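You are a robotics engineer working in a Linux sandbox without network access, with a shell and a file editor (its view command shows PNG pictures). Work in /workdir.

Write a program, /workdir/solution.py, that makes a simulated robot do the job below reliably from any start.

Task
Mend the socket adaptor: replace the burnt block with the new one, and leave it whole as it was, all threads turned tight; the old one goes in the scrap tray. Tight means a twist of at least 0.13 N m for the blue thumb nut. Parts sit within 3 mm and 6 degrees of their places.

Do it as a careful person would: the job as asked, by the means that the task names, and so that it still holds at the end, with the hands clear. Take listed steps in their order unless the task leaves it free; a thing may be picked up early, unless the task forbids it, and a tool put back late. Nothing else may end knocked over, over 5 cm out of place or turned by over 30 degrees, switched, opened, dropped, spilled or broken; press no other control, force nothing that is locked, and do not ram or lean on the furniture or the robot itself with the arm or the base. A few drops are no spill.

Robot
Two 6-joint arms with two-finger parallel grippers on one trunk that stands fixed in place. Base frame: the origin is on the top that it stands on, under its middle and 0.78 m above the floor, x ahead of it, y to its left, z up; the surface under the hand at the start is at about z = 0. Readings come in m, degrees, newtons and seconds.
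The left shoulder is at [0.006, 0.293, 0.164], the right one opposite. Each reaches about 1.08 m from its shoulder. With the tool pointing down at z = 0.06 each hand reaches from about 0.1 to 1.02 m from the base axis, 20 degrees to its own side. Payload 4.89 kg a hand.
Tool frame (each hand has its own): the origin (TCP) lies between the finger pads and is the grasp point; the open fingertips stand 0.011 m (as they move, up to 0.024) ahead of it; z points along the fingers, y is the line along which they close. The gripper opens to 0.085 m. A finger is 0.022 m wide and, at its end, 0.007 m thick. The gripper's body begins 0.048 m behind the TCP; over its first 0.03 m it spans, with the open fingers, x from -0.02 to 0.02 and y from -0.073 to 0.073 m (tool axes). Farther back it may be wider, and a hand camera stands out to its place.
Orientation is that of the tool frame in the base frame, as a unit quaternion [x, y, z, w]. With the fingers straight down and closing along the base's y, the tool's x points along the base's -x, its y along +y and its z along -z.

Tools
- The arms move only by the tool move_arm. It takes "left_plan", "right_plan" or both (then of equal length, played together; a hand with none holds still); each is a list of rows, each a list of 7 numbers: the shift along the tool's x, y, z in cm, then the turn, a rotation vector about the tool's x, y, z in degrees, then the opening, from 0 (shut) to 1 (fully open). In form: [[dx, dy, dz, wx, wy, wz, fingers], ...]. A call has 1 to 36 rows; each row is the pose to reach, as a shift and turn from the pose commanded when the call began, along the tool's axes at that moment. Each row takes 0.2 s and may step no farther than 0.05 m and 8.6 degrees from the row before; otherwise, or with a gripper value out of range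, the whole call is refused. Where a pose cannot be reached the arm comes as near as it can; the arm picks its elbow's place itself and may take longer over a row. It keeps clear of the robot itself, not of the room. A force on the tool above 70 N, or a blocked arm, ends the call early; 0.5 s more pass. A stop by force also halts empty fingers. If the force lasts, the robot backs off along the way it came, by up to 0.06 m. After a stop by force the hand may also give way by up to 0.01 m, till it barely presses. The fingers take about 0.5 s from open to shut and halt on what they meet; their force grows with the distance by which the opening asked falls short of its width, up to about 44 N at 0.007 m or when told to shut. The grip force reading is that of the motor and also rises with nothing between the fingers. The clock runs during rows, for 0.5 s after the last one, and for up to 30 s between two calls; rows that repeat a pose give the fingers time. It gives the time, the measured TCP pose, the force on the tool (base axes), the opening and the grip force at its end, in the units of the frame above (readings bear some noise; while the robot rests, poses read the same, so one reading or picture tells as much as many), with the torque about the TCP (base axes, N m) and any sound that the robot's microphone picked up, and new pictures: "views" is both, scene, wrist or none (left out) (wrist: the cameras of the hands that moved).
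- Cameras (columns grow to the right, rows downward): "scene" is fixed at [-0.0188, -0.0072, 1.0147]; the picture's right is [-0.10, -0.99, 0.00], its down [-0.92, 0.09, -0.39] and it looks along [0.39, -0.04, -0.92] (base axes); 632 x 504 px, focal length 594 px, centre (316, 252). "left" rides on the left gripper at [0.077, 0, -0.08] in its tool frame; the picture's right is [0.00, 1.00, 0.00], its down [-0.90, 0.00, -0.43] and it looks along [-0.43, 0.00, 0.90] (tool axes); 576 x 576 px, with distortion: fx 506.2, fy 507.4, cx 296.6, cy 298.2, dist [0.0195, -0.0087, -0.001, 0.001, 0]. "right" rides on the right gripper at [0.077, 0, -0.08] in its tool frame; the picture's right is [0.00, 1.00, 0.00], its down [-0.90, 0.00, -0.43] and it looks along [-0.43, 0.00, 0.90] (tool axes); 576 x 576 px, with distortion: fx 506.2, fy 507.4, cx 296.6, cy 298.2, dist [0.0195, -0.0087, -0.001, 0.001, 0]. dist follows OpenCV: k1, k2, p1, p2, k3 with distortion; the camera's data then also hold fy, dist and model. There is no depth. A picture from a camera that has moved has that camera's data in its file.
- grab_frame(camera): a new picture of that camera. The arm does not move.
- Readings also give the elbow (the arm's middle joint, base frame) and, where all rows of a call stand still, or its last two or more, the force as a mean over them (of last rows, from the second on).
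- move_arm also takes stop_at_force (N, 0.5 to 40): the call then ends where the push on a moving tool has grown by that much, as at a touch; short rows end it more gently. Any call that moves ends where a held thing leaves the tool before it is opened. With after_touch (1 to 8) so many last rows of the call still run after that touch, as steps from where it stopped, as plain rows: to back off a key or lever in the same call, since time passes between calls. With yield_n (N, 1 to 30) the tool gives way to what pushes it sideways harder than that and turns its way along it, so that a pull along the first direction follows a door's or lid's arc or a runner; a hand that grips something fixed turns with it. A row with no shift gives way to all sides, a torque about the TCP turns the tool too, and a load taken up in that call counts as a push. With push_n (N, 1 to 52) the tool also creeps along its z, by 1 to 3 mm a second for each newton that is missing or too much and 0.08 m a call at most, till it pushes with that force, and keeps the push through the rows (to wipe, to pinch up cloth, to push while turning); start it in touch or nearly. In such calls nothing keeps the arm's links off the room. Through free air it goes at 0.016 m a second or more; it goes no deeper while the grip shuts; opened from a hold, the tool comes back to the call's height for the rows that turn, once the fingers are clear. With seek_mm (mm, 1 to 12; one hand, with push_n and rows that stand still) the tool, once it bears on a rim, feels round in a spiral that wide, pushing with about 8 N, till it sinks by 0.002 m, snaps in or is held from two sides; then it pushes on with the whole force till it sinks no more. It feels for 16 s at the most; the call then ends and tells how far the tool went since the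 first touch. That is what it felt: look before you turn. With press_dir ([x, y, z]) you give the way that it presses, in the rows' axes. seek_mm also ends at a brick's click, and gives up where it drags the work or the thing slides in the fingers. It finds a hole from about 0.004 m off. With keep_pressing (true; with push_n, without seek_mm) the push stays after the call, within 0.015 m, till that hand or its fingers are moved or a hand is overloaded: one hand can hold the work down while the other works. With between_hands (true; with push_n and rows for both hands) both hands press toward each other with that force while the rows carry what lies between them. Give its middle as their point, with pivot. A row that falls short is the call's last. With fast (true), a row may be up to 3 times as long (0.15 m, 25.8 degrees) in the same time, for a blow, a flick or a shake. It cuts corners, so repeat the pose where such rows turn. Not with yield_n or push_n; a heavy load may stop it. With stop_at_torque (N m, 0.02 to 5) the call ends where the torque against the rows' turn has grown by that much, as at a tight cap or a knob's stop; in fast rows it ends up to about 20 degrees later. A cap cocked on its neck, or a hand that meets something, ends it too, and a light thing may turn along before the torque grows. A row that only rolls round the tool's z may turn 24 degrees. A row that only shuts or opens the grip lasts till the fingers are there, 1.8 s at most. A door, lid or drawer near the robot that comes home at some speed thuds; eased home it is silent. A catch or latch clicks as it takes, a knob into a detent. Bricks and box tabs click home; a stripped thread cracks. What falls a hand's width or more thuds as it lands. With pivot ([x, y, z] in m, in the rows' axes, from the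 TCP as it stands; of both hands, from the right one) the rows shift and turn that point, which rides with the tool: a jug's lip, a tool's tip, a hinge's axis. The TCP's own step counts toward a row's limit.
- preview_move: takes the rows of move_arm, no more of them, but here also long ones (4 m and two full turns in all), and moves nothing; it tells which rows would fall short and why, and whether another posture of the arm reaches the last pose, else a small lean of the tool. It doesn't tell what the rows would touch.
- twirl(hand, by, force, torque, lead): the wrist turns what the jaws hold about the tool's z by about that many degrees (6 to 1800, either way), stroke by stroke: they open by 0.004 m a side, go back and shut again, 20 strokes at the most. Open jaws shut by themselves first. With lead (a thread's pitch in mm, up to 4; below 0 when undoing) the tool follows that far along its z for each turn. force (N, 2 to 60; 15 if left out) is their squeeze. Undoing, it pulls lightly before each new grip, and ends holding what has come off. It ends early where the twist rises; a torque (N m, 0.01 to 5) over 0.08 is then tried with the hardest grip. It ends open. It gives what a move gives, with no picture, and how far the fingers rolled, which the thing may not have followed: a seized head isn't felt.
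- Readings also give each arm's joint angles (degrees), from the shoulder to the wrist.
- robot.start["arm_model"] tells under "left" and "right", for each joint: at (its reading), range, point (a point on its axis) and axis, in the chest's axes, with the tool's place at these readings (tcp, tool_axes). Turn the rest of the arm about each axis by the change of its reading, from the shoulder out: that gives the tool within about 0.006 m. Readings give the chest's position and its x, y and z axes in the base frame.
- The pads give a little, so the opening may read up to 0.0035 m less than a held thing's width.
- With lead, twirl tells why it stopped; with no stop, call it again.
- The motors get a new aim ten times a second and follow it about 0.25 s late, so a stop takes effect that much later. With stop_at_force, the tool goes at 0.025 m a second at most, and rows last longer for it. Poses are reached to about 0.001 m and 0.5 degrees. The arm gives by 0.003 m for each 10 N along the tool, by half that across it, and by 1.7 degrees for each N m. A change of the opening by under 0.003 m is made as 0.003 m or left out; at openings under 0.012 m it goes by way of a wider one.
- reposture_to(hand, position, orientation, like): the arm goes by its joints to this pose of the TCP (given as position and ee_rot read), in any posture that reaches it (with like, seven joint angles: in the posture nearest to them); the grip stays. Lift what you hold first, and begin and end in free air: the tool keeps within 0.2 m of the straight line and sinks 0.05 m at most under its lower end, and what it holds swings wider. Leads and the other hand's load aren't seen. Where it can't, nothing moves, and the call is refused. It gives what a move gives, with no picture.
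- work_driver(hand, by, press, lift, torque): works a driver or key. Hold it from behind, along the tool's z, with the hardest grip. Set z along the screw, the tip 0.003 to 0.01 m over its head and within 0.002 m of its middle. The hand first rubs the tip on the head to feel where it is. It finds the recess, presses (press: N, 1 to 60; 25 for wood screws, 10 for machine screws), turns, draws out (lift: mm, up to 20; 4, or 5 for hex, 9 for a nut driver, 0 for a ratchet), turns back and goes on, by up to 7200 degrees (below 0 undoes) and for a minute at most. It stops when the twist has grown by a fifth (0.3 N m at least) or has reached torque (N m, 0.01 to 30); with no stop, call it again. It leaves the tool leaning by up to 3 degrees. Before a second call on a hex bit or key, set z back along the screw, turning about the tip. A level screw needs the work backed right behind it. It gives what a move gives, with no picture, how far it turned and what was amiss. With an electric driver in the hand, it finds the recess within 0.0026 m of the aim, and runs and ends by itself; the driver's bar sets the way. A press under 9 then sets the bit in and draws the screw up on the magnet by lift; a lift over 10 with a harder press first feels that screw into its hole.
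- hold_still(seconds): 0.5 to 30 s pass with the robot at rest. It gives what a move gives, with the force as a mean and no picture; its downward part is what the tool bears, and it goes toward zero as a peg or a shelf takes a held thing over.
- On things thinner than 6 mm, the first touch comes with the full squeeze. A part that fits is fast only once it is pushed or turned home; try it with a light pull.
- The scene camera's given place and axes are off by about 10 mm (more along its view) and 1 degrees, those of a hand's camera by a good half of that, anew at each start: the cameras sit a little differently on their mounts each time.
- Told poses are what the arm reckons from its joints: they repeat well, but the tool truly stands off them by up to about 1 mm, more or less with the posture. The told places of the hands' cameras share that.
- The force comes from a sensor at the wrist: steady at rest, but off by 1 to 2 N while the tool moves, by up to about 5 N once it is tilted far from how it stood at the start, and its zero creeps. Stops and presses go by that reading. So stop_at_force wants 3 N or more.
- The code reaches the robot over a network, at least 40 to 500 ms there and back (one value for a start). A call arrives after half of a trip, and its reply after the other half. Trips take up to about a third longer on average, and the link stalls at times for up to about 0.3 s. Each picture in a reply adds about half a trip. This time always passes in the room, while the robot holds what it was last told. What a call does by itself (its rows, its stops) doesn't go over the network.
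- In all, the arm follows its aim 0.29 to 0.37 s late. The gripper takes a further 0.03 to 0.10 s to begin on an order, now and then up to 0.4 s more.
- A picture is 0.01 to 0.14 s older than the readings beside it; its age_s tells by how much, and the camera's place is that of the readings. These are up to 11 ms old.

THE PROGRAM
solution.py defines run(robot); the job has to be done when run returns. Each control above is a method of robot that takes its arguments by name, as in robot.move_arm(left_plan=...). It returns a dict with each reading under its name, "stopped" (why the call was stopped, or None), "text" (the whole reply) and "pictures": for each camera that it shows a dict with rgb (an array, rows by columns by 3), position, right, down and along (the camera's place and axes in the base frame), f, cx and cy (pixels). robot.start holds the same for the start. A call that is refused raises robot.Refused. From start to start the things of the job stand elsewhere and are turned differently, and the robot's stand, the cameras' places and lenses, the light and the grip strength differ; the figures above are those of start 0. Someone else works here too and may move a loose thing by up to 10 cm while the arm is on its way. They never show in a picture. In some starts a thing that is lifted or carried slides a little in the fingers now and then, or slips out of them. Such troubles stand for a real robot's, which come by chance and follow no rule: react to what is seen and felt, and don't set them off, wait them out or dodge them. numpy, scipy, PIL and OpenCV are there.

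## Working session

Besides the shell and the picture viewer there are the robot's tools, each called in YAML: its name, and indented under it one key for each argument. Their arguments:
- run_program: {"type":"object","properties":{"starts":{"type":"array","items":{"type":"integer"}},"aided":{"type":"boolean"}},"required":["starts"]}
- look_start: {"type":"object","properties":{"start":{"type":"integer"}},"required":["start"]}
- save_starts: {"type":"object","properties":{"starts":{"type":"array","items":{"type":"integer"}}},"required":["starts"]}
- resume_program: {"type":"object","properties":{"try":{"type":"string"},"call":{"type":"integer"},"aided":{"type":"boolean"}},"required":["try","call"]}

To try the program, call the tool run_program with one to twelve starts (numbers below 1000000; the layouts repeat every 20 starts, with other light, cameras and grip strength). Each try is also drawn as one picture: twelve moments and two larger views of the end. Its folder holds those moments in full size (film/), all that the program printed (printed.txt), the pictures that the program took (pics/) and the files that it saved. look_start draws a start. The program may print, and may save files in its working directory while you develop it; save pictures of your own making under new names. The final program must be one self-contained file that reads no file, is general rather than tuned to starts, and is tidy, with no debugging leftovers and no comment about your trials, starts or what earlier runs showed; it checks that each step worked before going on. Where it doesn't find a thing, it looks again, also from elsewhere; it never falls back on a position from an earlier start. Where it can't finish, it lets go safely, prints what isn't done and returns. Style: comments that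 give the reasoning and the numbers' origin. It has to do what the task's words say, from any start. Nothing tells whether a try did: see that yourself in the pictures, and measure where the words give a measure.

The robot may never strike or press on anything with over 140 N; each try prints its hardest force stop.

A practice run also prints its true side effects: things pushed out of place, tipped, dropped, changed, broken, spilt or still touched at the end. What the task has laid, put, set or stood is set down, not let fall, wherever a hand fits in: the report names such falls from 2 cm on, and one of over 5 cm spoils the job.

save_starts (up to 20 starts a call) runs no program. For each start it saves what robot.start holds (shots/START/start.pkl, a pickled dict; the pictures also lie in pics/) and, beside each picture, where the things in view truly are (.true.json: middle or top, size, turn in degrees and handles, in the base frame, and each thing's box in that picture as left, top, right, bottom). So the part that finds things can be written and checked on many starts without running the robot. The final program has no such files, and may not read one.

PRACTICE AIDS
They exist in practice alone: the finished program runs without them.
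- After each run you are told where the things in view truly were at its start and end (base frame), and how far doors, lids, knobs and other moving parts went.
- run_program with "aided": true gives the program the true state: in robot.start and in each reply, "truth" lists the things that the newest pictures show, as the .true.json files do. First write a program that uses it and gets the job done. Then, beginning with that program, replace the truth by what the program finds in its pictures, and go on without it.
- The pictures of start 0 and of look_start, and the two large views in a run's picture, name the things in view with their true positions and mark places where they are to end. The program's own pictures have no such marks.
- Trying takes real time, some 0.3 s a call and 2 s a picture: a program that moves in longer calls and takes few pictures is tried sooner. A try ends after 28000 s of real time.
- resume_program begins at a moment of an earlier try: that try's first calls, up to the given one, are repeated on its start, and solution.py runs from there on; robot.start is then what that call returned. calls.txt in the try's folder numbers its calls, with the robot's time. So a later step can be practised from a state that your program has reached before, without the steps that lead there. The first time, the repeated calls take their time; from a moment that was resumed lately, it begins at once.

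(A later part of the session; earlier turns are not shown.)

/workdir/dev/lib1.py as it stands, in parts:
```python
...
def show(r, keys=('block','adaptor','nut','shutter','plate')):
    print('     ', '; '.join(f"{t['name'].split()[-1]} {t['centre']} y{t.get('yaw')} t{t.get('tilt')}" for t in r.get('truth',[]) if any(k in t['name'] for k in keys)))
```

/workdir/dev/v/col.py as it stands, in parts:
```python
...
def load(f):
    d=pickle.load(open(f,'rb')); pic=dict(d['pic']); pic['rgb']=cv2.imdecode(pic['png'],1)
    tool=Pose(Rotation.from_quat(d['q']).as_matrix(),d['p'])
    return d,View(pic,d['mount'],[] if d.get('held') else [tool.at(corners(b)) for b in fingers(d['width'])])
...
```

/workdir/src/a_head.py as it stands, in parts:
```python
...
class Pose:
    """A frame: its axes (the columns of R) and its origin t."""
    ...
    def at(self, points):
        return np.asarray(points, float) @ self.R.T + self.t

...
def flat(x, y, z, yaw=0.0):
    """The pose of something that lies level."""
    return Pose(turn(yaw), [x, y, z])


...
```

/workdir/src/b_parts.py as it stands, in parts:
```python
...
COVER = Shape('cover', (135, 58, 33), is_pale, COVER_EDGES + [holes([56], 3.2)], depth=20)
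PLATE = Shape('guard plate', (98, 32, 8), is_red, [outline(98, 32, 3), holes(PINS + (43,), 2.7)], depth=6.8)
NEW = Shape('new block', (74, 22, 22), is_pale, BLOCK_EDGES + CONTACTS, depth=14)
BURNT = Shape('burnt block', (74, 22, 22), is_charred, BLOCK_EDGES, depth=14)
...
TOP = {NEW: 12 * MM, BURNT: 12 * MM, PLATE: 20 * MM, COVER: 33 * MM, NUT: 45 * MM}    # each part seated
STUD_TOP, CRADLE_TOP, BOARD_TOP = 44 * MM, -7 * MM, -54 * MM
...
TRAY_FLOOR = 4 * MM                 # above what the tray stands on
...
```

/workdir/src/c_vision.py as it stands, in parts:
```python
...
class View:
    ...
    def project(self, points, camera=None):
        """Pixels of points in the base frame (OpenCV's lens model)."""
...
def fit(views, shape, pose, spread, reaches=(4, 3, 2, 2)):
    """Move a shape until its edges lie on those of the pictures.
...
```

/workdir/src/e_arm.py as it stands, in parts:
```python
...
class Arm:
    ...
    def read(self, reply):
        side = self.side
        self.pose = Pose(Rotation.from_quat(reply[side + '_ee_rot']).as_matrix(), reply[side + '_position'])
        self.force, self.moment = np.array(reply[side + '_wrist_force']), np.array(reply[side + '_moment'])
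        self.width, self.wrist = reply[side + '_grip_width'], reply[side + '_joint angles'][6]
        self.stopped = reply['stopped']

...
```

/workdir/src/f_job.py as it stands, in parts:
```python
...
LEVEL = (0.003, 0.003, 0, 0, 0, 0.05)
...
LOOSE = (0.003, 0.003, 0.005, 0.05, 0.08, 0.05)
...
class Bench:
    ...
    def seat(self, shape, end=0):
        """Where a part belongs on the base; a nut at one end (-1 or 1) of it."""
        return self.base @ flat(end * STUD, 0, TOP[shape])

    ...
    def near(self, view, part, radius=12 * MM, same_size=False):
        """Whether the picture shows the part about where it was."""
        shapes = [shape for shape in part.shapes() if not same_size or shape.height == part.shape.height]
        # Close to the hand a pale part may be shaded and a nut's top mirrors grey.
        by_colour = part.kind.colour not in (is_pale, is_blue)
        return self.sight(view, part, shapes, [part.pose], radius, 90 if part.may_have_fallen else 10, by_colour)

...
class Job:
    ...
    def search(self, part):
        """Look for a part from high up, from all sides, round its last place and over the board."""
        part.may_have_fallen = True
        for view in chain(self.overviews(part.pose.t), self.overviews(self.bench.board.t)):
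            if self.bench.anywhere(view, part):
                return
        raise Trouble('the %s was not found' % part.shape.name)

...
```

```bash
cd /workdir && show(){ a=$(grep -n "^$2 " runs/$1/log.txt | cut -d: -f1); b=$(grep -n "^$3 " runs/$1/log.txt | cut -d: -f1); sed -n "$a,${b}p" runs/$1/log.txt | grep -v '?? prev\|>> locate\|>> near.*True' | sed -E 's/ (guapla|adacov|thunut|burblo|adabas)\[[^;]*;//g' | cut -c1-170; echo; }; show 026_start160 173 205; python3 - <<'E'
import re
for run in ('026_start168','026_start161'):
    last=None
    for l in open(f'/workdir/runs/{run}/log.txt'):
        m=re.search(r'adabas\[(\d+), (-?\d+)',l)
        if m:
            p=(int(m[1]),int(m[2]))
            if last and max(abs(p[0]-last[0]),abs(p[1]-last[1]))>1: print(run,l.split()[0],last,p)
            last=p
E
```

```text
173 PIC newblo[298, -181, 20] y-90 t0; scrtra[370, -195, 23] y-90 t0;
   >> find NEW -> [[297.9, -182.0, 32.8] y90.6 t1.5 s0.85 v1.00]  
   >> plan_grip <NEW [264.6, -195.1, 31.1] y90.2 t0.0> -> Grip [264.6, -195.1, 40.6] y90.2 t0.0 op34 room23.2  
174 356s [554] move 3  [264.7, -195.1, 147.6] y90.3 t0.2 w34.0 F [0.9, -0.2, -0.6] Mz 0.01 j7 -68.6  ['head pan, tilt: [-11.3, 62.0]']
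175 PIC newblo[298, -181, 20] y-90 t0; scrtra[370, -195, 23] y-90 t0;
   >> find NEW -> []  
   >> near <NEW [264.6, -195.1, 31.1] y90.2 t0.0> -> False  
   >> find NEW -> [[297.5, -181.5, 32.0] y-89.6 t0.9 s0.96 v1.00]  
   >> anywhere <NEW [297.7, -181.1, 31.1] y90.5 t0.0> -> True  
   >> plan_grip <NEW [297.7, -181.1, 31.1] y90.5 t0.0> -> Grip [297.7, -181.1, 40.7] y90.5 t0.0 op34 room-0.8  
176 359s [558] move 3  [297.9, -180.9, 147.6] y90.3 t0.3 w34.0 F [-0.1, -0.5, -0.8] Mz 0.01 j7 -68.5  ['head pan, tilt: [-11.3, 62.0]']
177 PIC newblo[298, -181, 20] y-90 t0; scrtra[370, -195, 23] y-90 t0;
   >> find NEW -> [[297.9, -181.8, 32.8] y90.6 t1.4 s0.85 v1.00]  
   >> plan_grip <NEW [297.9, -181.2, 31.1] y90.6 t0.0> -> Grip [297.9, -181.2, 40.7] y90.6 t0.0 op34 room-1.0  
178 361s [560] move 2  [297.8, -181.0, 148.7] y90.3 t0.2 w34.0 F [0.2, -0.4, -0.4] Mz 0.03 j7 -68.5  ['head pan, tilt: [-11.3, 62.0]']
179 366s [564] move 22 {'stop_at_force': 4.0} [298.6, -180.9, 54.0] y90.3 t0.2 w34.0 F [0.8, 0.0, 0.9] Mz 0.0 j7 -68.5 STOP row 21 touch ['head pan, tilt: [-11.3, 62.0]']
180 369s [567] move 14  [297.8, -182.5, 359.7] y90.3 t0.2 w34.0 F [0.3, -0.3, -1.4] Mz 0.0 j7 -68.8  ['head pan, tilt: [-11.3, 62.0]']
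181 373s [570] move 13  [194.9, -71.8, 360.3] y0.2 t0.6 w84.8 F [0.6, -0.2, -0.5] Mz 0.03 j7 47.4  ['head pan, tilt: [-11.3, 62.0]']
182 PIC newblo[298, -181, 20] y-90 t0; scrtra[370, -195, 23] y-90 t0;
   >> find COVER -> [[414.9, 10.5, 43.6] y90.7 t0.6 s0.99 v1.00]  
   >> find PLATE -> [[177.0, -71.1, 17.3] y90.3 t1.3 s1.00 v1.00]  
   >> find BURNT -> [[370.6, -185.3, 35.5] y91.0 t1.2 s0.98 v1.00, [371.5, -194.6, 34.0] y91.5 t2.0 s0.65 v1.00]  
   >> find NEW -> [[297.2, -180.5, 34.5] y91.0 t4.1 s0.74 v1.00]  
   >> find TRAY -> [[370.5, -194.9, 36.8] y90.3 t0.0 s0.82 v1.00]  
   >> find NUT -> [[167.6, -161.7, 20.8] y-179.7 t0.0 s0.70 v1.00]  
   >> find NUT -> [[165.9, 17.8, 20.8] y0.6 t0.0 s0.78 v1.00]  
   >> take_stock  -> None  
   >> take_stock  -> None  
   >> take <NEW [297.2, -180.5, 34.5] y91.0 t4.1> -> False  
   >> plan_grip <NEW [297.2, -180.5, 34.5] y91.0 t4.1> -> Grip [296.5, -180.6, 44.0] y-89.0 t4.1 op34 room-0.2  
183 376s [574] move 13  [296.3, -181.4, 148.4] y-88.9 t0.3 w34.0 F [0.4, -0.2, -0.7] Mz 0.0 j7 110.4  ['head pan, tilt: [-11.3, 62.0]']
184 PIC newblo[298, -181, 20] y-90 t0; scrtra[370, -195, 23] y-90 t0;
   >> find NEW -> [[297.9, -180.8, 32.1] y90.6 t1.6 s1.00 v1.00]  
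   >> plan_grip <NEW [298.0, -181.2, 31.2] y90.6 t0.0> -> Grip [298.0, -181.2, 40.7] y-89.4 t0.0 op34 room-0.6  
185 378s [575] move 2  [297.7, -181.5, 148.6] y-89.4 t0.3 w34.0 F [0.3, 0.4, -0.5] Mz 0.01 j7 110.8  ['head pan, tilt: [-11.3, 62.0]']
186 383s [580] move 22 {'stop_at_force': 4.0} [298.8, -181.3, 54.1] y-89.2 t0.1 w34.0 F [0.9, 0.3, 0.5] Mz 0.05 j7 110.8 STOP row 22 touch ['head pan, tilt: [-11.3, 62.0]
187 386s [584] move 14  [298.0, -181.1, 359.8] y-89.2 t0.2 w34.0 F [0.5, -0.3, -1.2] Mz 0.02 j7 110.8  ['head pan, tilt: [-11.3, 62.0]']
188 390s [586] move 13  [195.5, -70.1, 359.7] y-0.1 t0.2 w85.1 F [0.3, -0.3, -0.9] Mz 0.01 j7 48.0  ['head pan, tilt: [-11.3, 62.0]']
189 PIC newblo[298, -181, 20] y-90 t0; scrtra[370, -195, 23] y-90 t0;
   >> find COVER -> [[415.3, 10.3, 43.0] y90.7 t0.7 s0.99 v1.00]  
   >> find PLATE -> [[177.0, -71.4, 16.6] y90.4 t1.6 s1.00 v1.00]  
   >> find BURNT -> [[370.6, -185.8, 35.1] y90.5 t1.0 s0.98 v1.00, [370.7, -194.5, 34.9] y91.9 t2.8 s0.67 v1.00]  
   >> find NEW -> [[297.2, -180.8, 34.2] y91.0 t3.6 s0.73 v1.00]  
   >> find TRAY -> [[369.4, -195.2, 36.8] y90.2 t0.0 s0.77 v1.00]  
   >> find NUT -> [[167.5, -162.0, 20.8] y-179.7 t0.0 s0.66 v1.00]  
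   >> find NUT -> [[165.8, 17.4, 20.8] y0.6 t0.0 s0.95 v1.00]  
   >> take_stock  -> None  
   >> take_stock  -> None  
   >> take <NEW [297.2, -180.8, 34.2] y91.0 t3.6> -> False  
   >> plan_grip <NEW [297.2, -180.8, 34.2] y91.0 t3.6> -> Grip [296.4, -169.8, 43.8] y91.0 t3.6 op34 room-1.1  
190 394s [590] move 13  [296.0, -170.4, 148.5] y91.0 t0.3 w34.4 F [0.1, -0.3, -0.6] Mz 0.04 j7 -67.2  ['head pan, tilt: [-11.3, 62.0]']
191 PIC newblo[298, -181, 20] y-90 t0; scrtra[370, -195, 23] y-90 t0;
   >> find NEW -> [[298.0, -181.7, 32.5] y90.6 t1.6 s0.86 v1.00]  
   >> plan_grip <NEW [298.0, -181.3, 31.2] y90.6 t0.0> -> Grip [297.9, -170.2, 40.8] y90.6 t0.0 op34 room-1.7  
192 395s [592] move 2  [297.8, -170.7, 148.8] y90.4 t0.3 w34.4 F [0.2, -0.3, -0.5] Mz 0.03 j7 -67.0  ['head pan, tilt: [-11.3, 62.0]']
193 400s [597] move 22 {'stop_at_force': 4.0} [298.8, -170.1, 54.1] y90.3 t0.3 w34.4 F [1.3, -0.3, 0.9] Mz 0.01 j7 -66.8 STOP row 22 touch ['head pan, tilt: [-11.3, 62.0]
194 404s [601] move 14  [299.1, -170.6, 359.6] y90.4 t0.1 w34.4 F [0.3, -0.2, -0.9] Mz 0.01 j7 -66.9  ['head pan, tilt: [-11.3, 62.0]']
195 407s [603] move 13  [196.2, -70.4, 359.9] y0.1 t0.4 w85.1 F [0.5, -0.2, -0.5] Mz 0.01 j7 47.8  ['head pan, tilt: [-11.3, 62.0]']
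196 PIC newblo[298, -181, 20] y-90 t0; scrtra[370, -195, 23] y-90 t0;
   >> find COVER -> [[415.3, 10.1, 43.0] y90.8 t0.5 s0.99 v1.00]  
   >> find PLATE -> [[177.1, -71.8, 16.5] y90.4 t1.5 s1.00 v1.00]  
   >> find BURNT -> [[370.4, -185.7, 35.7] y91.0 t0.9 s0.98 v1.00, [370.8, -194.8, 35.2] y91.7 t2.1 s0.65 v1.00]  
   >> find NEW -> [[297.3, -181.0, 34.4] y91.1 t3.8 s0.74 v1.00]  
   >> find TRAY -> [[369.8, -195.4, 36.8] y90.0 t0.0 s0.79 v1.00]  
   >> find NUT -> [[167.8, -162.1, 20.8] y-179.7 t0.0 s0.69 v1.00]  
   >> find NUT -> [[165.9, 17.1, 20.8] y0.6 t0.0 s0.86 v1.00]  
   >> take_stock  -> None  
   >> take_stock  -> None  
   >> take <NEW [297.3, -181.0, 34.4] y91.1 t3.8> -> False  
   >> plan_grip <NEW [297.3, -181.0, 34.4] y91.1 t3.8> -> Grip [296.5, -170.0, 44.0] y-88.9 t3.8 op34 room-0.9  
197 411s [607] move 13  [295.8, -170.1, 148.1] y-88.8 t0.5 w34.4 F [0.0, -0.1, -0.9] Mz 0.02 j7 112.2  ['head pan, tilt: [-11.3, 62.0]']
198 PIC newblo[298, -181, 20] y-90 t0; scrtra[370, -195, 23] y-90 t0;
   >> find NEW -> [[297.8, -180.6, 32.4] y90.6 t1.4 s1.00 v1.00]  
   >> plan_grip <NEW [297.8, -181.0, 31.5] y90.6 t0.0> -> Grip [298.0, -192.1, 41.0] y-89.4 t0.0 op34 room-1.3  
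199 412s [609] move 2  [297.8, -191.7, 148.3] y-89.2 t0.2 w34.4 F [0.7, 0.4, -0.8] Mz 0.03 j7 109.1  ['head pan, tilt: [-11.3, 62.0]']
200 418s [613] move 22 {'stop_at_force': 4.0} [298.2, -191.7, 54.0] y-89.4 t0.3 w34.4 F [0.5, -0.1, 0.0] Mz 0.02 j7 109.3 STOP row 22 touch ['head pan, tilt: [-11.3, 62.0
201 421s [617] move 14  [299.4, -193.0, 359.8] y-89.4 t0.3 w34.4 F [-0.1, -0.2, -1.0] Mz 0.02 j7 108.9  ['head pan, tilt: [-11.3, 62.0]']
202 424s [619] move 13  [196.5, -70.6, 360.5] y-0.3 t0.3 w85.1 F [0.8, -0.4, -0.5] Mz 0.0 j7 47.9  ['head pan, tilt: [-11.3, 62.0]']
203 PIC newblo[298, -181, 20] y-90 t0; scrtra[370, -195, 23] y-90 t0;
   >> find COVER -> [[415.4, 10.2, 43.0] y90.7 t0.7 s0.99 v1.00]  
   >> find PLATE -> [[177.1, -71.5, 16.8] y90.3 t1.6 s1.00 v1.00]  
   >> find BURNT -> [[370.7, -185.7, 35.2] y90.4 t0.7 s0.98 v1.00, [369.5, -176.3, 36.9] y88.7 t2.4 s0.67 v1.00]  
   >> find NEW -> [[297.4, -180.9, 34.2] y91.1 t3.5 s0.75 v1.00]  
   >> find TRAY -> [[370.7, -195.3, 36.8] y90.2 t0.0 s0.84 v1.00]  
   >> find NUT -> [[167.8, -162.0, 20.8] y-179.7 t0.0 s0.70 v1.00]  
   >> find NUT -> [[166.0, 17.3, 20.8] y0.6 t0.0 s0.89 v1.00]  
   >> take_stock  -> None  
   >> take_stock  -> None  
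   >> take <NEW [296.9, -180.6, 35.6] y90.8 t0.0> -> False  
   >> plan_grip <NEW [296.9, -180.6, 35.6] y90.8 t0.0> -> Grip [297.1, -191.7, 45.1] y90.8 t0.0 op34 room-0.7  
204 428s [623] move 13  [296.6, -191.7, 148.6] y90.6 t0.4 w34.4 F [0.5, 0.2, -0.3] Mz 0.02 j7 -70.8  ['head pan, tilt: [-11.3, 62.0]']
205 PIC newblo[298, -181, 20] y-90 t0; scrtra[370, -195, 23] y-90 t0;

026_start168 298 (335, -10) (312, 0)
026_start161 246 (336, 40) (339, 38)
```

```bash
cd /workdir && cat > dev/show.sh <<'E'
#!/bin/bash
# show.sh run from to [keep-regex]
f=/workdir/runs/$1/log.txt; a=$(grep -n "^$2 " $f | cut -d: -f1); b=$(grep -n "^$3 " $f | cut -d: -f1); K=${4:-NONE}
sed -n "$a,${b}p" $f | grep -v '?? prev\|>> locate\|>> near.*True\|take_stock' | sed -E "s/ \['head pan.*//" | python3 -c "
import sys,re
for l in sys.stdin:
    if ' PIC ' in l: l=l.split(' PIC ')[0]+' PIC '+' '.join(x for x in re.findall(r'\w+\[[^;]*;',l) if re.match('$K',x))+'\n'
    sys.stdout.write(l[:175].rstrip()+'\n')"
E
chmod +x dev/show.sh; dev/show.sh 026_start168 283 300 'adabas|guapla|adacov' | grep -v 'find'; echo; dev/show.sh 026_start161 236 247 'adabas|guapla' | grep -v find
```

```text
283 651s [988] move 2  [334.6, -10.9, 140.7] y90.6 t0.0 w31.8 F [0.3, -0.1, -0.3] Mz 0.0 j7 -50.3
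284 654s [993] move 10 {'stop_at_force': 5.0} [335.0, -10.6, 99.1] y90.6 t0.0 w31.8 F [0.9, 0.0, 0.4] Mz 0.01 j7 -50.3 STOP row 10 touch
285 655s [995] move 1  [334.9, -10.7, 99.0] y90.6 t0.0 w44.4 F [0.6, -0.4, -0.2] Mz 0.0 j7 -50.3
286 657s [996] move 5  [334.7, -10.9, 183.0] y90.6 t0.0 w44.4 F [0.3, 0.0, -0.5] Mz -0.01 j7 -50.3
287 660s [999] move 13  [354.7, -11.6, 183.4] y0.7 t0.1 w85.1 F [-0.1, 0.2, -0.5] Mz -0.01 j7 38.0
288 PIC guapla[335, -11, 79] y-89 t0; adacov[464, 0, 26] y-90 t0; adabas[335, -10, 60] y-90 t0;
   >> is_seated <PLATE [335.1, -11.1, 83.0] y90.7 t0.0> -> True
   >> put_on <PLATE [335.1, -11.1, 83.0] y90.7 t0.0> -> True
   >> plan_grip <COVER [464.4, 0.1, 42.0] y90.2 t0.0> -> Grip [464.4, 0.1, 40.6] y90.2 t0.0 op70 room15.2
289 664s [1003] move 13  [464.6, -0.3, 148.6] y90.2 t0.4 w70.0 F [-0.1, 0.0, -0.5] Mz -0.01 j7 -57.5
290 PIC adacov[464, 0, 26] y-90 t0; adabas[335, -10, 60] y-90 t0;
291 669s [1008] move 2  [464.4, -0.4, 148.6] y90.2 t0.4 w0.0 F [-0.3, 0.2, -0.4] Mz -0.01 j7 -57.5
292 673s [1013] move 18 {'stop_at_force': 4.0} [464.6, -0.3, 61.1] y90.1 t0.2 w0.0 F [-0.2, 0.1, -0.3] Mz 0.01 j7 -57.3
293 675s [1015] move 5 {'push_n': 6.0} [464.2, -0.3, 50.5] y90.1 t0.2 w0.0 F [0.0, -0.2, 0.0] Mz 0.01 j7 -57.2
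294 681s [1038] move 25 {'push_n': 6.0} [422.3, 52.8, 32.7] y90.2 t0.3 w0.0 F [7.8, -4.5, 6.5] Mz 0.08 j7 -50.5
295 683s [1043] move 6  [420.3, 53.8, 146.4] y90.2 t0.2 w0.0 F [-0.1, -0.2, -1.1] Mz -0.01 j7 -50.3
   >> drag <COVER [420.1, 54.0, 41.9] y90.2 t0.0> -> None
   >> plan_grip <COVER [420.1, 54.0, 41.9] y90.2 t0.0> -> Grip [420.0, 94.5, 40.5] y90.2 t0.0 op70 room8.5
296 685s [1044] move 2  [420.5, 53.7, 147.2] y90.2 t0.2 w0.0 F [0.2, 0.4, -0.5] Mz -0.03 j7 -50.3
297 686s [1046] move 3  [419.7, 94.5, 147.2] y90.1 t0.4 w70.0 F [0.5, -0.5, -0.6] Mz -0.01 j7 -47.4
298 PIC adacov[376, 93, 26] y-87 t0; adabas[312, 0, 60] y-86 t0;
   >> near <COVER [420.1, 54.0, 41.9] y90.2 t0.0> -> False
   >> anywhere <COVER [376.0, 92.5, 42.0] y93.5 t0.0> -> True  (1.7s)
   >> plan_grip <COVER [376.0, 92.5, 42.0] y93.5 t0.0> -> Grip [376.0, 92.5, 40.6] y93.5 t0.0 op70 room8.6
299 690s [1051] move 3  [375.7, 92.7, 148.3] y93.5 t0.2 w70.0 F [0.4, -0.1, -0.5] Mz 0.0 j7 -48.0
300 PIC guapla[312, -1, 79] y-86 t0; adacov[376, 93, 26] y-87 t0; adabas[312, 0, 60] y-86 t0;

236 602s [898] move 6  [255.2, 148.8, 148.9] y0.3 t0.3 w44.0 F [-0.8, -0.3, 0.4] Mz -0.04 j7 57.7
   >> set_down  -> True
   >> plan_grip <PLATE [285.6, 149.1, 17.2] y-179.4 t0.0> -> Grip [256.2, 148.8, 33.4] y0.6 t0.0 op44 room18.0
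237 604s [899] move 2  [255.1, 149.0, 149.7] y0.9 t0.3 w44.0 F [-0.4, -0.5, 0.3] Mz -0.06 j7 57.4
238 PIC guapla[285, 149, 13] y0 t0; adabas[336, 40, 60] y-90 t0;
239 615s [909] move 24  [285.4, 149.4, 148.7] y-179.5 t0.3 w0.0 F [-0.6, -0.3, 0.2] Mz -0.03 j7 -124.6
240 621s [918] move 23 {'stop_at_force': 4.0} [285.3, 149.2, 40.7] y-179.5 t0.3 w0.0 F [-0.2, -0.3, 2.2] Mz -0.02 j7 -124.6 STOP row 23 touch
241 623s [927] move 5 {'push_n': 6.0} [285.2, 149.2, 40.7] y-179.5 t0.3 w0.0 F [-0.8, -1.8, 6.2] Mz 0.01 j7 -124.6
242 629s [954] move 28 {'push_n': 6.0} [364.0, 146.9, 47.4] y-179.8 t1.1 w0.0 F [-3.5, 8.4, 7.6] Mz -0.18 j7 -130.1
243 632s [959] move 6  [365.5, 142.6, 146.4] y-179.5 t0.1 w0.0 F [-0.6, -0.7, 0.9] Mz -0.06 j7 -131.0
   >> drag <PLATE [364.7, 144.4, 17.8] y-179.4 t0.0> -> None
   >> plan_grip <PLATE [364.7, 144.4, 17.8] y-179.4 t0.0> -> Grip [394.1, 144.7, 34.0] y-179.4 t0.0 op44 room-1.2
244 634s [961] move 2  [365.4, 142.8, 147.4] y-179.5 t0.1 w0.0 F [-0.5, -0.7, 0.7] Mz -0.08 j7 -131.0
245 635s [962] move 2  [394.4, 144.0, 148.1] y-179.2 t0.4 w44.4 F [-0.9, -0.2, 0.5] Mz -0.03 j7 -133.4
246 PIC guapla[334, 145, 13] y0 t0; adabas[339, 38, 60] y-91 t0;
   >> near <PLATE [364.7, 144.4, 17.8] y-179.4 t0.0> -> False
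   >> anywhere <PLATE [364.7, 144.4, 17.8] y-179.4 t0.0> -> False  (5.8s)
247 645s [975] move 10  [394.2, 142.8, 359.1] y-179.2 t0.4 w44.4 F [-0.4, -0.2, 0.5] Mz -0.06 j7 -133.5
```

```bash
cd /workdir && dev/show.sh 026_start173 231 268 'newblo' | grep -v 'find [CPBT]\|find NUT\|plan_grip' | cut -c1-150 | head -70; echo;  dev/show.sh 026_start161 273 325 'guapla|adabas' | grep '>> \(check\|put_on\|is_s\|hold\|take \)\|PIC\|5.0}' | cut -c1-150
```

```text
231 PIC newblo[286, 20, 20] y-179 t0;
   >> find NEW -> [[285.2, 20.3, 33.6] y1.0 t0.8 s0.93 v1.00]
232 560s [824] move 4  [284.3, -79.4, 148.1] y0.9 t0.3 w34.0 F [0.1, 0.5, 0.5] Mz 0.01 j7 36.7
233 PIC newblo[286, 20, 20] y-179 t0;
   >> find NEW -> []
   >> near <NEW [284.7, -79.7, 33.8] y1.0 t0.0> -> False
   >> find NEW -> [[284.9, 18.8, 34.0] y1.4 t1.8 s0.74 v1.00]
   >> anywhere <NEW [284.8, 18.8, 34.0] y1.1 t0.0> -> True
234 563s [827] move 4  [262.4, 18.2, 148.4] y1.0 t0.3 w34.0 F [0.1, 0.0, 0.1] Mz 0.02 j7 48.2
235 PIC newblo[286, 20, 20] y-179 t0;
   >> find NEW -> [[284.7, 20.1, 34.3] y1.1 t1.1 s0.90 v1.00]
236 565s [830] move 2  [263.8, 19.8, 148.1] y0.9 t0.2 w34.0 F [0.0, -0.1, 0.0] Mz 0.0 j7 48.2
237 570s [834] move 22 {'stop_at_force': 4.0} [263.1, 19.1, 42.5] y0.9 t0.2 w34.0 F [0.3, -0.3, 0.3] Mz -0.01 j7 48.3
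238 PIC newblo[286, 20, 20] y-179 t0;
   >> find NEW -> [[285.8, 20.7, 31.1] y1.1 t0.2 s0.99 v1.00]
239 572s [837] move 1  [263.1, 19.1, 42.3] y0.9 t0.2 w22.0 F [0.0, 0.2, 0.2] Mz 0.0 j7 48.3
   >> hold <NEW [285.8, 20.7, 31.0] y1.1 t0.0> -> None grasp [-22.7, 0.0, 11.4] y-0.0 t0.0
240 574s [841] move 6  [262.9, 19.2, 158.2] y0.9 t0.1 w22.0 F [-0.3, -0.2, -0.8] Mz 0.01 j7 48.3
   >> take <NEW [285.8, 20.7, 31.0] y1.1 t0.0> -> True
   >> pick <NEW [285.8, 20.7, 31.0] y1.1 t0.0> -> None
241 577s [846] move 13  [335.9, 116.8, 157.4] y90.8 t0.4 w22.0 F [-0.8, -0.1, -0.4] Mz 0.0 j7 -40.7
242 PIC newblo[336, 140, 135] y-89 t1;
   >> find NEW -> [[335.1, 140.2, 145.9] y91.5 t0.5 s0.85 v1.00, [335.1, 139.4, 146.8] y91.5 t0.8 s0.84 v1.00]
   >> check_grasp  -> True grasp [-23.8, 0.4, 11.7] y-0.7 t0.4
243 579s [849] move 2  [335.4, 116.3, 151.1] y89.8 t0.3 w22.0 F [-0.4, 0.3, -0.1] Mz 0.01 j7 -39.7
244 583s [856] move 14 {'stop_at_force': 5.0} [335.4, 116.1, 86.7] y89.8 t0.1 w22.0 F [0.2, 0.3, 0.8] Mz -0.01 j7 -39.8 STOP row 14 touch
245 584s [858] move 1  [335.4, 116.2, 86.6] y89.8 t0.3 w34.0 F [-0.3, 0.4, 0.4] Mz 0.0 j7 -39.8
246 586s [860] move 5  [335.1, 116.1, 182.6] y89.8 t0.3 w34.0 F [0.0, 0.2, -0.5] Mz 0.0 j7 -39.8
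247 590s [863] move 13  [354.7, 140.0, 182.9] y0.8 t0.1 w85.2 F [0.0, -0.1, -0.5] Mz -0.01 j7 49.3
248 PIC newblo[335, 140, 64] y-90 t0;
   >> find NEW -> [[334.7, 139.5, 76.1] y90.5 t4.1 s0.72 v1.00]
   >> is_seated <NEW [334.7, 139.5, 76.1] y90.5 t4.1> -> False
   >> put_on <NEW [334.7, 139.5, 76.1] y90.5 t4.1> -> False
249 594s [867] move 13  [334.5, 139.3, 148.2] y90.8 t0.2 w28.4 F [-0.3, -0.1, 0.6] Mz 0.01 j7 -39.3
250 PIC newblo[335, 140, 64] y-90 t0;
   >> find NEW -> [[335.2, 138.5, 77.3] y90.5 t2.1 s0.75 v1.00]
   >> find NEW_BACK -> [[335.2, 138.3, 77.8] y90.4 t2.3 s0.90 v1.00]
   >> find NEW_SIDE -> [[335.2, 138.3, 77.9] y90.5 t2.4 s0.91 v1.00]
251 596s [870] move 2  [335.5, 138.7, 148.2] y90.6 t0.2 w28.4 F [-0.1, 0.4, -0.1] Mz 0.0 j7 -39.4
252 600s [873] move 13 {'stop_at_force': 4.0} [335.9, 138.9, 85.2] y90.6 t0.2 w28.4 F [0.2, -0.5, 0.5] Mz 0.01 j7 -39.4
253 PIC newblo[335, 140, 64] y-90 t0;
   >> find NEW -> [[335.3, 139.7, 74.8] y90.3 t0.7 s0.95 v1.00]
   >> find NEW_BACK -> [[335.3, 139.6, 75.0] y90.3 t0.5 s0.91 v1.00]
   >> find NEW_SIDE -> []
254 603s [878] move 1  [335.9, 139.0, 85.4] y90.6 t0.2 w22.0 F [-0.2, 0.2, 0.4] Mz 0.02 j7 -39.4
   >> hold <NEW [335.3, 139.7, 74.8] y90.3 t0.0> -> None grasp [-0.8, 0.0, 10.6] y-0.0 t0.0
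255 604s [881] move 4  [335.8, 138.9, 158.0] y90.6 t0.2 w22.0 F [-0.4, 0.5, -0.4] Mz -0.01 j7 -39.4
   >> take <NEW [335.3, 139.7, 74.8] y90.3 t0.0> -> True
   >> pick <NEW [335.3, 139.7, 74.8] y90.3 t0.0> -> None
256 606s [883] move 2  [334.3, 138.7, 157.5] y90.6 t0.2 w22.0 F [0.1, 0.2, -0.7] Mz 0.0 j7 -39.3
257 PIC newblo[335, 140, 136] y-90 t0;
   >> find NEW -> [[334.2, 139.7, 146.6] y90.4 t0.3 s0.87 v1.00, [334.2, 139.7, 146.7] y90.4 t0.3 s0.86 v1.00]
   >> check_grasp  -> True grasp [-0.8, 0.1, 10.5] y0.2 t0.2
258 608s [885] move 2  [335.1, 138.3, 149.8] y90.6 t0.2 w22.0 F [-0.2, 0.1, 0.1] Mz 0.02 j7 -39.3
259 611s [891] move 14 {'stop_at_force': 5.0} [335.2, 138.3, 85.6] y90.6 t0.2 w22.0 F [-0.3, 0.0, 1.0] Mz 0.01 j7 -39.4 STOP row 14 touch
260 613s [893] move 1  [335.2, 138.2, 85.5] y90.6 t0.2 w33.6 F [-0.1, 0.2, 0.0] Mz 0.01 j7 -39.4
261 614s [894] move 5  [335.1, 138.5, 182.9] y90.6 t0.2 w33.6 F [-0.3, -0.4, -0.4] Mz 0.0 j7 -39.4
262 618s [897] move 13  [354.9, 139.6, 183.0] y0.7 t0.3 w85.2 F [-1.1, 0.3, -0.2] Mz 0.01 j7 49.2
263 PIC newblo[335, 139, 64] y-89 t0;
   >> find NEW -> [[334.6, 138.8, 76.2] y90.7 t4.2 s0.68 v1.00]
   >> is_seated <NEW [334.6, 138.8, 76.2] y90.7 t4.2> -> False
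   >> put_on <NEW [334.6, 138.8, 76.2] y90.7 t4.2> -> False
264 622s [901] move 13  [333.9, 138.7, 148.3] y-89.2 t0.1 w28.0 F [0.0, -0.1, 0.3] Mz 0.02 j7 140.6
265 PIC newblo[335, 139, 64] y-89 t0;
   >> find NEW -> [[335.1, 139.8, 77.1] y90.6 t1.9 s0.90 v1.00]
   >> find NEW_BACK -> [[335.1, 139.9, 77.4] y90.6 t2.3 s0.93 v1.00]
   >> find NEW_SIDE -> [[335.1, 140.0, 77.6] y90.6 t2.9 s0.90 v1.00]
266 625s [905] move 2  [334.5, 139.3, 148.5] y-89.1 t0.1 w28.0 F [-0.2, -0.4, 0.6] Mz 0.01 j7 140.5
267 628s [908] move 13 {'stop_at_force': 4.0} [334.9, 139.9, 85.2] y-89.1 t0.1 w28.0 F [0.1, -0.3, 0.6] Mz 0.0 j7 140.5
268 PIC newblo[335, 139, 64] y-89 t0;

275 PIC guapla[277, -181, 13] y0 t0; adabas[339, 38, 60] y-91 t0;
277 PIC guapla[277, -181, 13] y0 t0; adabas[339, 38, 60] y-91 t0;
280 PIC guapla[277, -181, 13] y0 t0; adabas[339, 38, 60] y-91 t0;
   >> hold <PLATE [277.4, -180.4, 17.6] y179.9 t0.0> -> None grasp [-0.1, 0.0, 16.5] y-180.0 t0.0
   >> take <PLATE [277.4, -180.4, 17.6] y179.9 t0.0> -> True
284 PIC guapla[336, 40, 129] y-90 t0; adabas[339, 38, 60] y-91 t0;
   >> check_grasp  -> True grasp [0.3, 0.6, 17.0] y179.9 t0.2
286 764s [1138] move 10 {'stop_at_force': 5.0} [336.2, 39.3, 107.6] y-89.8 t0.3 w32.1 F [0.1, 0.0, 1.8] Mz -0.04 j7 134.3 STOP row 10 touch
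289 PIC guapla[335, 40, 129] y-90 t0; adabas[339, 38, 60] y-91 t0;
   >> check_grasp  -> True grasp [0.5, 0.5, 16.9] y179.8 t0.3
291 773s [1150] move 10 {'stop_at_force': 5.0} [337.0, 39.5, 107.7] y-89.8 t0.3 w32.1 F [-0.1, 0.0, 1.2] Mz -0.02 j7 134.2 STOP row 10 touch
294 PIC guapla[336, 40, 130] y-90 t0; adabas[339, 38, 60] y-91 t0;
   >> check_grasp  -> True grasp [0.5, 0.3, 16.5] y179.8 t0.3
296 780s [1162] move 10 {'stop_at_force': 5.0} [335.5, 40.8, 107.6] y-89.8 t0.3 w32.1 F [0.1, -0.2, 1.4] Mz -0.01 j7 134.4 STOP row 10 touch
299 PIC guapla[336, 40, 129] y-90 t0; adabas[339, 38, 60] y-91 t0;
   >> check_grasp  -> True grasp [0.2, 0.3, 16.5] y179.8 t0.3
301 788s [1173] move 10 {'stop_at_force': 5.0} [335.2, 39.7, 107.4] y-89.8 t0.3 w32.1 F [-0.5, 0.1, 1.5] Mz -0.03 j7 134.3 STOP row 10 touch
304 PIC guapla[336, 40, 129] y-90 t0; adabas[339, 38, 60] y-91 t0;
   >> check_grasp  -> True grasp [0.2, 0.2, 16.5] y179.8 t0.3
306 796s [1184] move 10 {'stop_at_force': 5.0} [335.3, 38.3, 107.2] y-89.8 t0.3 w32.1 F [-0.4, -0.1, 1.6] Mz 0.0 j7 134.2 STOP row 10 touch
309 PIC guapla[287, -181, 128] y0 t0; adabas[339, 38, 60] y-91 t0;
   >> check_grasp  -> True grasp [0.2, 0.2, 16.3] y179.8 t0.2
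315 PIC adabas[339, 38, 60] y-91 t0;
   >> put_on <PLATE [287.3, -180.3, 17.2] y-179.8 t0.0> -> False
317 PIC guapla[287, -181, 13] y0 t0; adabas[339, 38, 60] y-91 t0;
320 PIC guapla[287, -181, 13] y0 t0; adabas[339, 38, 60] y-91 t0;
   >> hold <PLATE [287.3, -179.9, 17.7] y-179.9 t0.0> -> None grasp [0.7, 0.0, 16.1] y180.0 t0.0
   >> take <PLATE [287.3, -179.9, 17.7] y-179.9 t0.0> -> True
324 PIC guapla[340, 37, 128] y-90 t0; adabas[339, 38, 60] y-91 t0;
   >> check_grasp  -> True grasp [0.6, 0.2, 16.3] y179.8 t0.2
```

```bash
cd /workdir && cat > dev/v/zoom.py <<'E'
from col import *
def zoom(v,rgb,shapes,centre,half=(100,70),k=4):
    c=v.project(np.array(centre)).astype(int); x0,y0=c[0]-half[0],c[1]-half[1]
    im=cv2.warpAffine(rgb,np.array([[k,0,-x0*k+(k-1)/2],[0,k,-y0*k+(k-1)/2]],float),(2*half[0]*k,2*half[1]*k),flags=cv2.INTER_CUBIC)
    for sh,pose in shapes:
        for p in v.project(pose.at(sh.points)):
            p=(p-[x0,y0]+0.5)*k-0.5
            if abs(p).max()<5000: cv2.circle(im,(int(round(p[0]*16)),int(round(p[1]*16))),14,(255,0,255),-1,cv2.LINE_AA,4)
    return im
def raw(d): return cv2.imdecode(d['pic']['png'],1)
E
cd dev/v && python3 - <<'E'
from zoom import *
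ims=[]
for n,half in ((248,(90,40)),(250,(40,90))):
    d,v=load('/workdir/runs/026_start173/p%03d.pkl'%n); base=Pose(*d['base']); seat=base@flat(0,0,TOP[NEW])
    m=fit([v],NEW,seat,LEVEL); print(np.round(m.pose.t*1000,1),m.score)
    a=np.hstack([zoom(v,raw(d),s,seat.t,half) for s in ([],[(NEW,m.pose)])]) if n==248 else np.hstack([np.rot90(zoom(v,raw(d),s,seat.t,half)) for s in ([],[(NEW,m.pose)])])
    ims.append(a)
cv2.imwrite('/workdir/dev/t.png',np.vstack(ims)[...,::-1])
E
cd /workdir; grep -h -B2 'is_seated <NEW\|is_seated <new' runs/0{18,25,26}*/log.txt | grep 'find' | cut -c1-80
```

```text
[335.4 139.5  74.9] 0.7105263157894737
[335.3 139.4  74.9] 0.7666979337993421
   >> find NEW -> [[285.2, -10.2, 75.7] y90.7 t0.8 s1.00 v1.00]  
   >> find NEW -> [[335.3, 40.2, 74.7] y90.1 t0.2 s1.00 v1.00]  
   >> find NEW -> [[335.3, 41.5, 75.5] y90.1 t1.3 s1.00 v1.00]  
   >> find NEW -> [[335.0, 39.1, 75.2] y91.0 t0.5 s1.00 v1.00]  
   >> find NEW -> [[335.6, 90.1, 75.2] y90.3 t0.8 s0.96 v1.00]  
   >> find NEW -> [[333.5, -10.8, 75.2] y90.4 t0.8 s1.00 v1.00]  
   >> find NEW -> [[335.8, 140.1, 75.0] y90.1 t0.1 s1.00 v1.00]  
   >> find NEW -> [[335.4, 138.5, 75.2] y90.6 t1.0 s0.96 v1.00]  
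   >> find NEW -> [[284.9, -10.1, 74.4] y90.4 t0.8 s1.00 v1.00]  
   >> find NEW -> [[336.6, 40.3, 75.3] y90.5 t0.2 s1.00 v1.00]  
   >> find NEW -> [[336.2, 91.5, 76.1] y90.3 t0.2 s1.00 v1.00]  
   >> find NEW -> [[334.9, -11.2, 74.9] y90.9 t0.5 s1.00 v1.00]  
   >> find NEW -> [[334.7, 139.5, 76.1] y90.5 t4.1 s0.72 v1.00]  
   >> find NEW -> [[334.6, 138.8, 76.2] y90.7 t4.2 s0.68 v1.00]  
   >> find NEW -> [[334.9, 138.7, 76.1] y90.3 t2.0 s0.68 v1.00]  
```

View /workdir/dev/t.png

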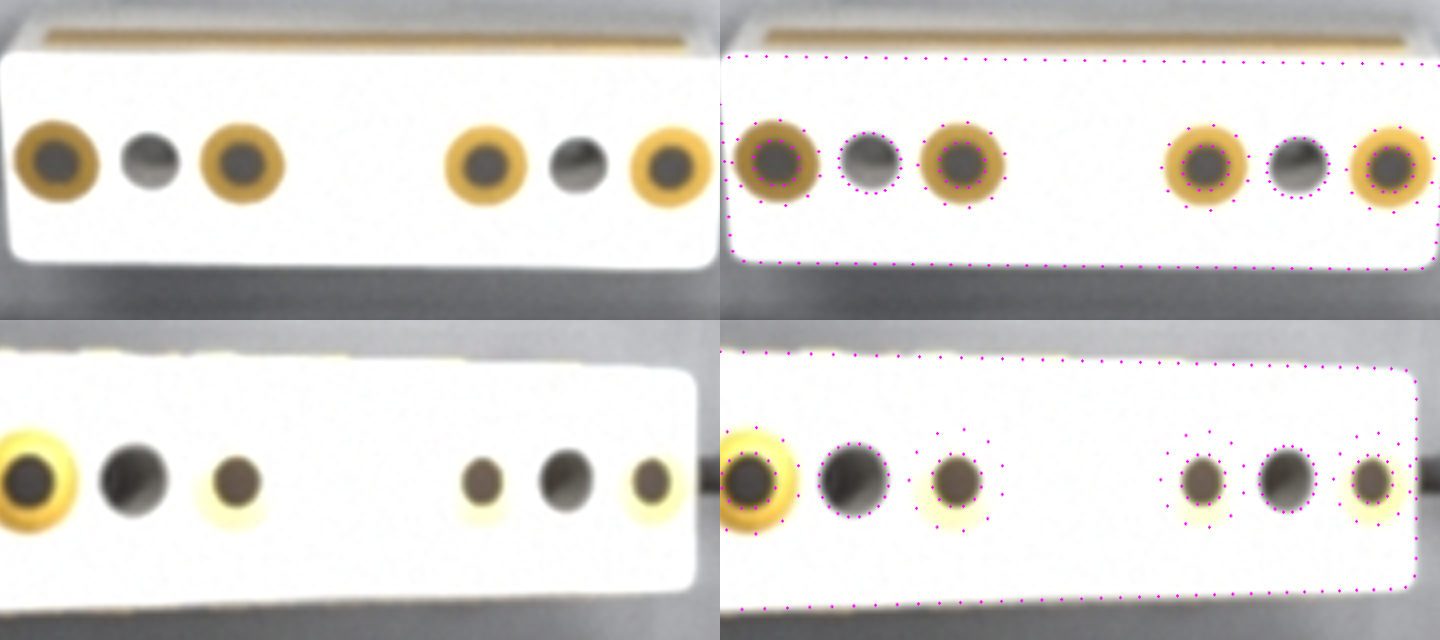

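```bash
cd /workdir && cat > dev/v/evalfit.py <<'E'
from col import *
import re,collections
SH={'NEW':NEW,'COVER':COVER,'PLATE':PLATE,'BURNT':BURNT,'new block':NEW,'cover':COVER,'guard plate':PLATE,'burnt block':BURNT}
def one(run):
    out=[]; n=None
    try: L=open(run+'/log.txt').read().split('\n')
    except Exception: return out
    for l in L:
        m=re.match(r'(\d+) PIC',l)
        if m: n=int(m.group(1))
        m=re.match(r'   >> find ([A-Za-z ]+) -> \[\[(\S+), (\S+), (\S+)\] y(\S+)',l)
        if not(m and n and m.group(1) in SH): continue
        sh=SH[m.group(1)]; p=np.array([float(m.group(k))/1000 for k in (2,3,4)])
        if p[2]>0.11: continue
        try: d,v=load(run+'/p%03d.pkl'%n)
        except Exception: continue
        if not d.get('base') or not d['truth']: continue
        key={NEW:'new',COVER:'cover',PLATE:'guard',BURNT:'burnt'}[sh]
        t=[t for t in d['truth'] if key in t['name'] and 'centre' in t]
        if not t or t[0]['tilt']>0.5 or np.hypot(*(p[:2]-t[0]['centre'][:2]))>0.004: continue
        b=d['base'][1][2]; zs=np.array([b+TOP[sh],b+BOARD_TOP+sh.height,b+BOARD_TOP+sh.height+TRAY_FLOOR][:3 if sh is BURNT else 2]); z=zs[np.argmin(abs(zs-p[2]))]
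        if abs(z-p[2])>0.006: continue
        f=fit([v],sh,flat(p[0]+.0005,p[1]-.0005,z,float(m.group(5))),LOOSE)
        dist=np.linalg.norm(v.camera.t-p)
        out.append((sh.name,'far' if dist>0.3 else 'mid' if dist>0.15 else 'close',f.score,(f.pose.t[2]-z)*1000,f.pose.tilt,np.degrees(abs(f.pose.R[2,0])),np.hypot(*(f.pose.t[:2]-t[0]['centre'][:2]))*1000,run[-12:],n))
    return out
if __name__=='__main__':
    with Pool(2) as p: R=sum(p.map(one,[r for r in sorted(glob.glob('/workdir/runs/0*')) if r.split('/')[-1]>='014']),[])
    G=collections.defaultdict(list)
    for r in R: G[r[:2]].append(r[2:])
    for k,S in sorted(G.items()):
        A=np.array([s[:5] for s in S]); q=lambda c,ps:np.round(np.percentile(A[:,c],ps),2).tolist()
        print(k,len(S),'score',q(0,[0,5,50]),'dz',q(1,[0,5,50,95,100]),'tilt',q(2,[50,95,100]),'pitch',q(3,[100]),'xy',q(4,[50,95]),S[np.argmax(A[:,2])][-2:])
E
cd dev/v; time python3 evalfit.py
```

```text
('burnt block', 'close') 40 score [0.89, 0.91, 0.95] dz [-0.76, -0.44, 0.2, 0.75, 0.85] tilt [0.35, 0.76, 0.91] pitch [0.84] xy [0.49, 1.1] ('/015_start34', 139)
('burnt block', 'far') 43 score [0.95, 0.97, 0.99] dz [-1.32, -0.78, 0.02, 0.94, 1.27] tilt [1.22, 2.49, 2.98] pitch [1.52] xy [0.95, 1.59] ('026_start173', 177)
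('burnt block', 'mid') 80 score [0.64, 0.91, 0.96] dz [-1.6, -1.22, 2.12, 3.71, 8.32] tilt [1.74, 2.59, 3.57] pitch [3.53] xy [0.89, 2.21] ('025_start143', 151)
('cover', 'close') 109 score [0.84, 0.89, 0.92] dz [-0.35, -0.2, 0.02, 0.25, 0.44] tilt [0.16, 0.34, 0.46] pitch [0.26] xy [0.55, 1.05] ('026_start164', 115)
('cover', 'far') 22 score [0.99, 0.99, 0.99] dz [-0.05, 0.32, 1.1, 1.7, 1.76] tilt [0.66, 1.0, 1.17] pitch [0.37] xy [1.0, 1.21] ('026_start173', 185)
('cover', 'mid') 290 score [0.75, 0.81, 0.98] dz [-0.41, -0.25, 0.06, 0.42, 0.78] tilt [0.18, 0.39, 1.31] pitch [0.32] xy [0.59, 1.06] ('026_start173', 413)
('guard plate', 'close') 90 score [0.63, 0.95, 0.99] dz [-0.23, -0.04, 0.15, 0.46, 0.77] tilt [0.18, 0.36, 1.07] pitch [1.07] xy [0.52, 1.06] ('026_start173', 326)
('guard plate', 'far') 19 score [0.83, 0.97, 1.0] dz [-0.56, -0.41, 0.02, 1.61, 2.48] tilt [1.0, 1.74, 1.86] pitch [1.02] xy [1.77, 2.1] ('026_start160', 280)
('guard plate', 'mid') 175 score [0.75, 0.84, 1.0] dz [-0.31, -0.08, 0.33, 2.37, 4.6] tilt [0.37, 1.26, 1.88] pitch [1.83] xy [0.53, 1.44] ('026_start173', 362)
('new block', 'close') 77 score [0.87, 0.9, 0.95] dz [-0.37, -0.27, 0.07, 0.33, 0.38] tilt [0.22, 0.58, 0.94] pitch [0.29] xy [0.39, 0.98] ('019_start104', 326)
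('new block', 'far') 39 score [0.67, 0.68, 0.75] dz [-0.76, -0.51, 3.17, 5.21, 5.87] tilt [3.5, 5.11, 5.16] pitch [2.07] xy [1.3, 3.57] ('026_start160', 238)
('new block', 'mid') 177 score [0.48, 0.75, 0.98] dz [-0.84, -0.13, 1.01, 3.77, 6.79] tilt [0.89, 2.25, 4.37] pitch [2.57] xy [0.59, 1.73] ('026_start173', 263)
real	0m7.847s
user	0m11.775s
sys	0m0.898s
```

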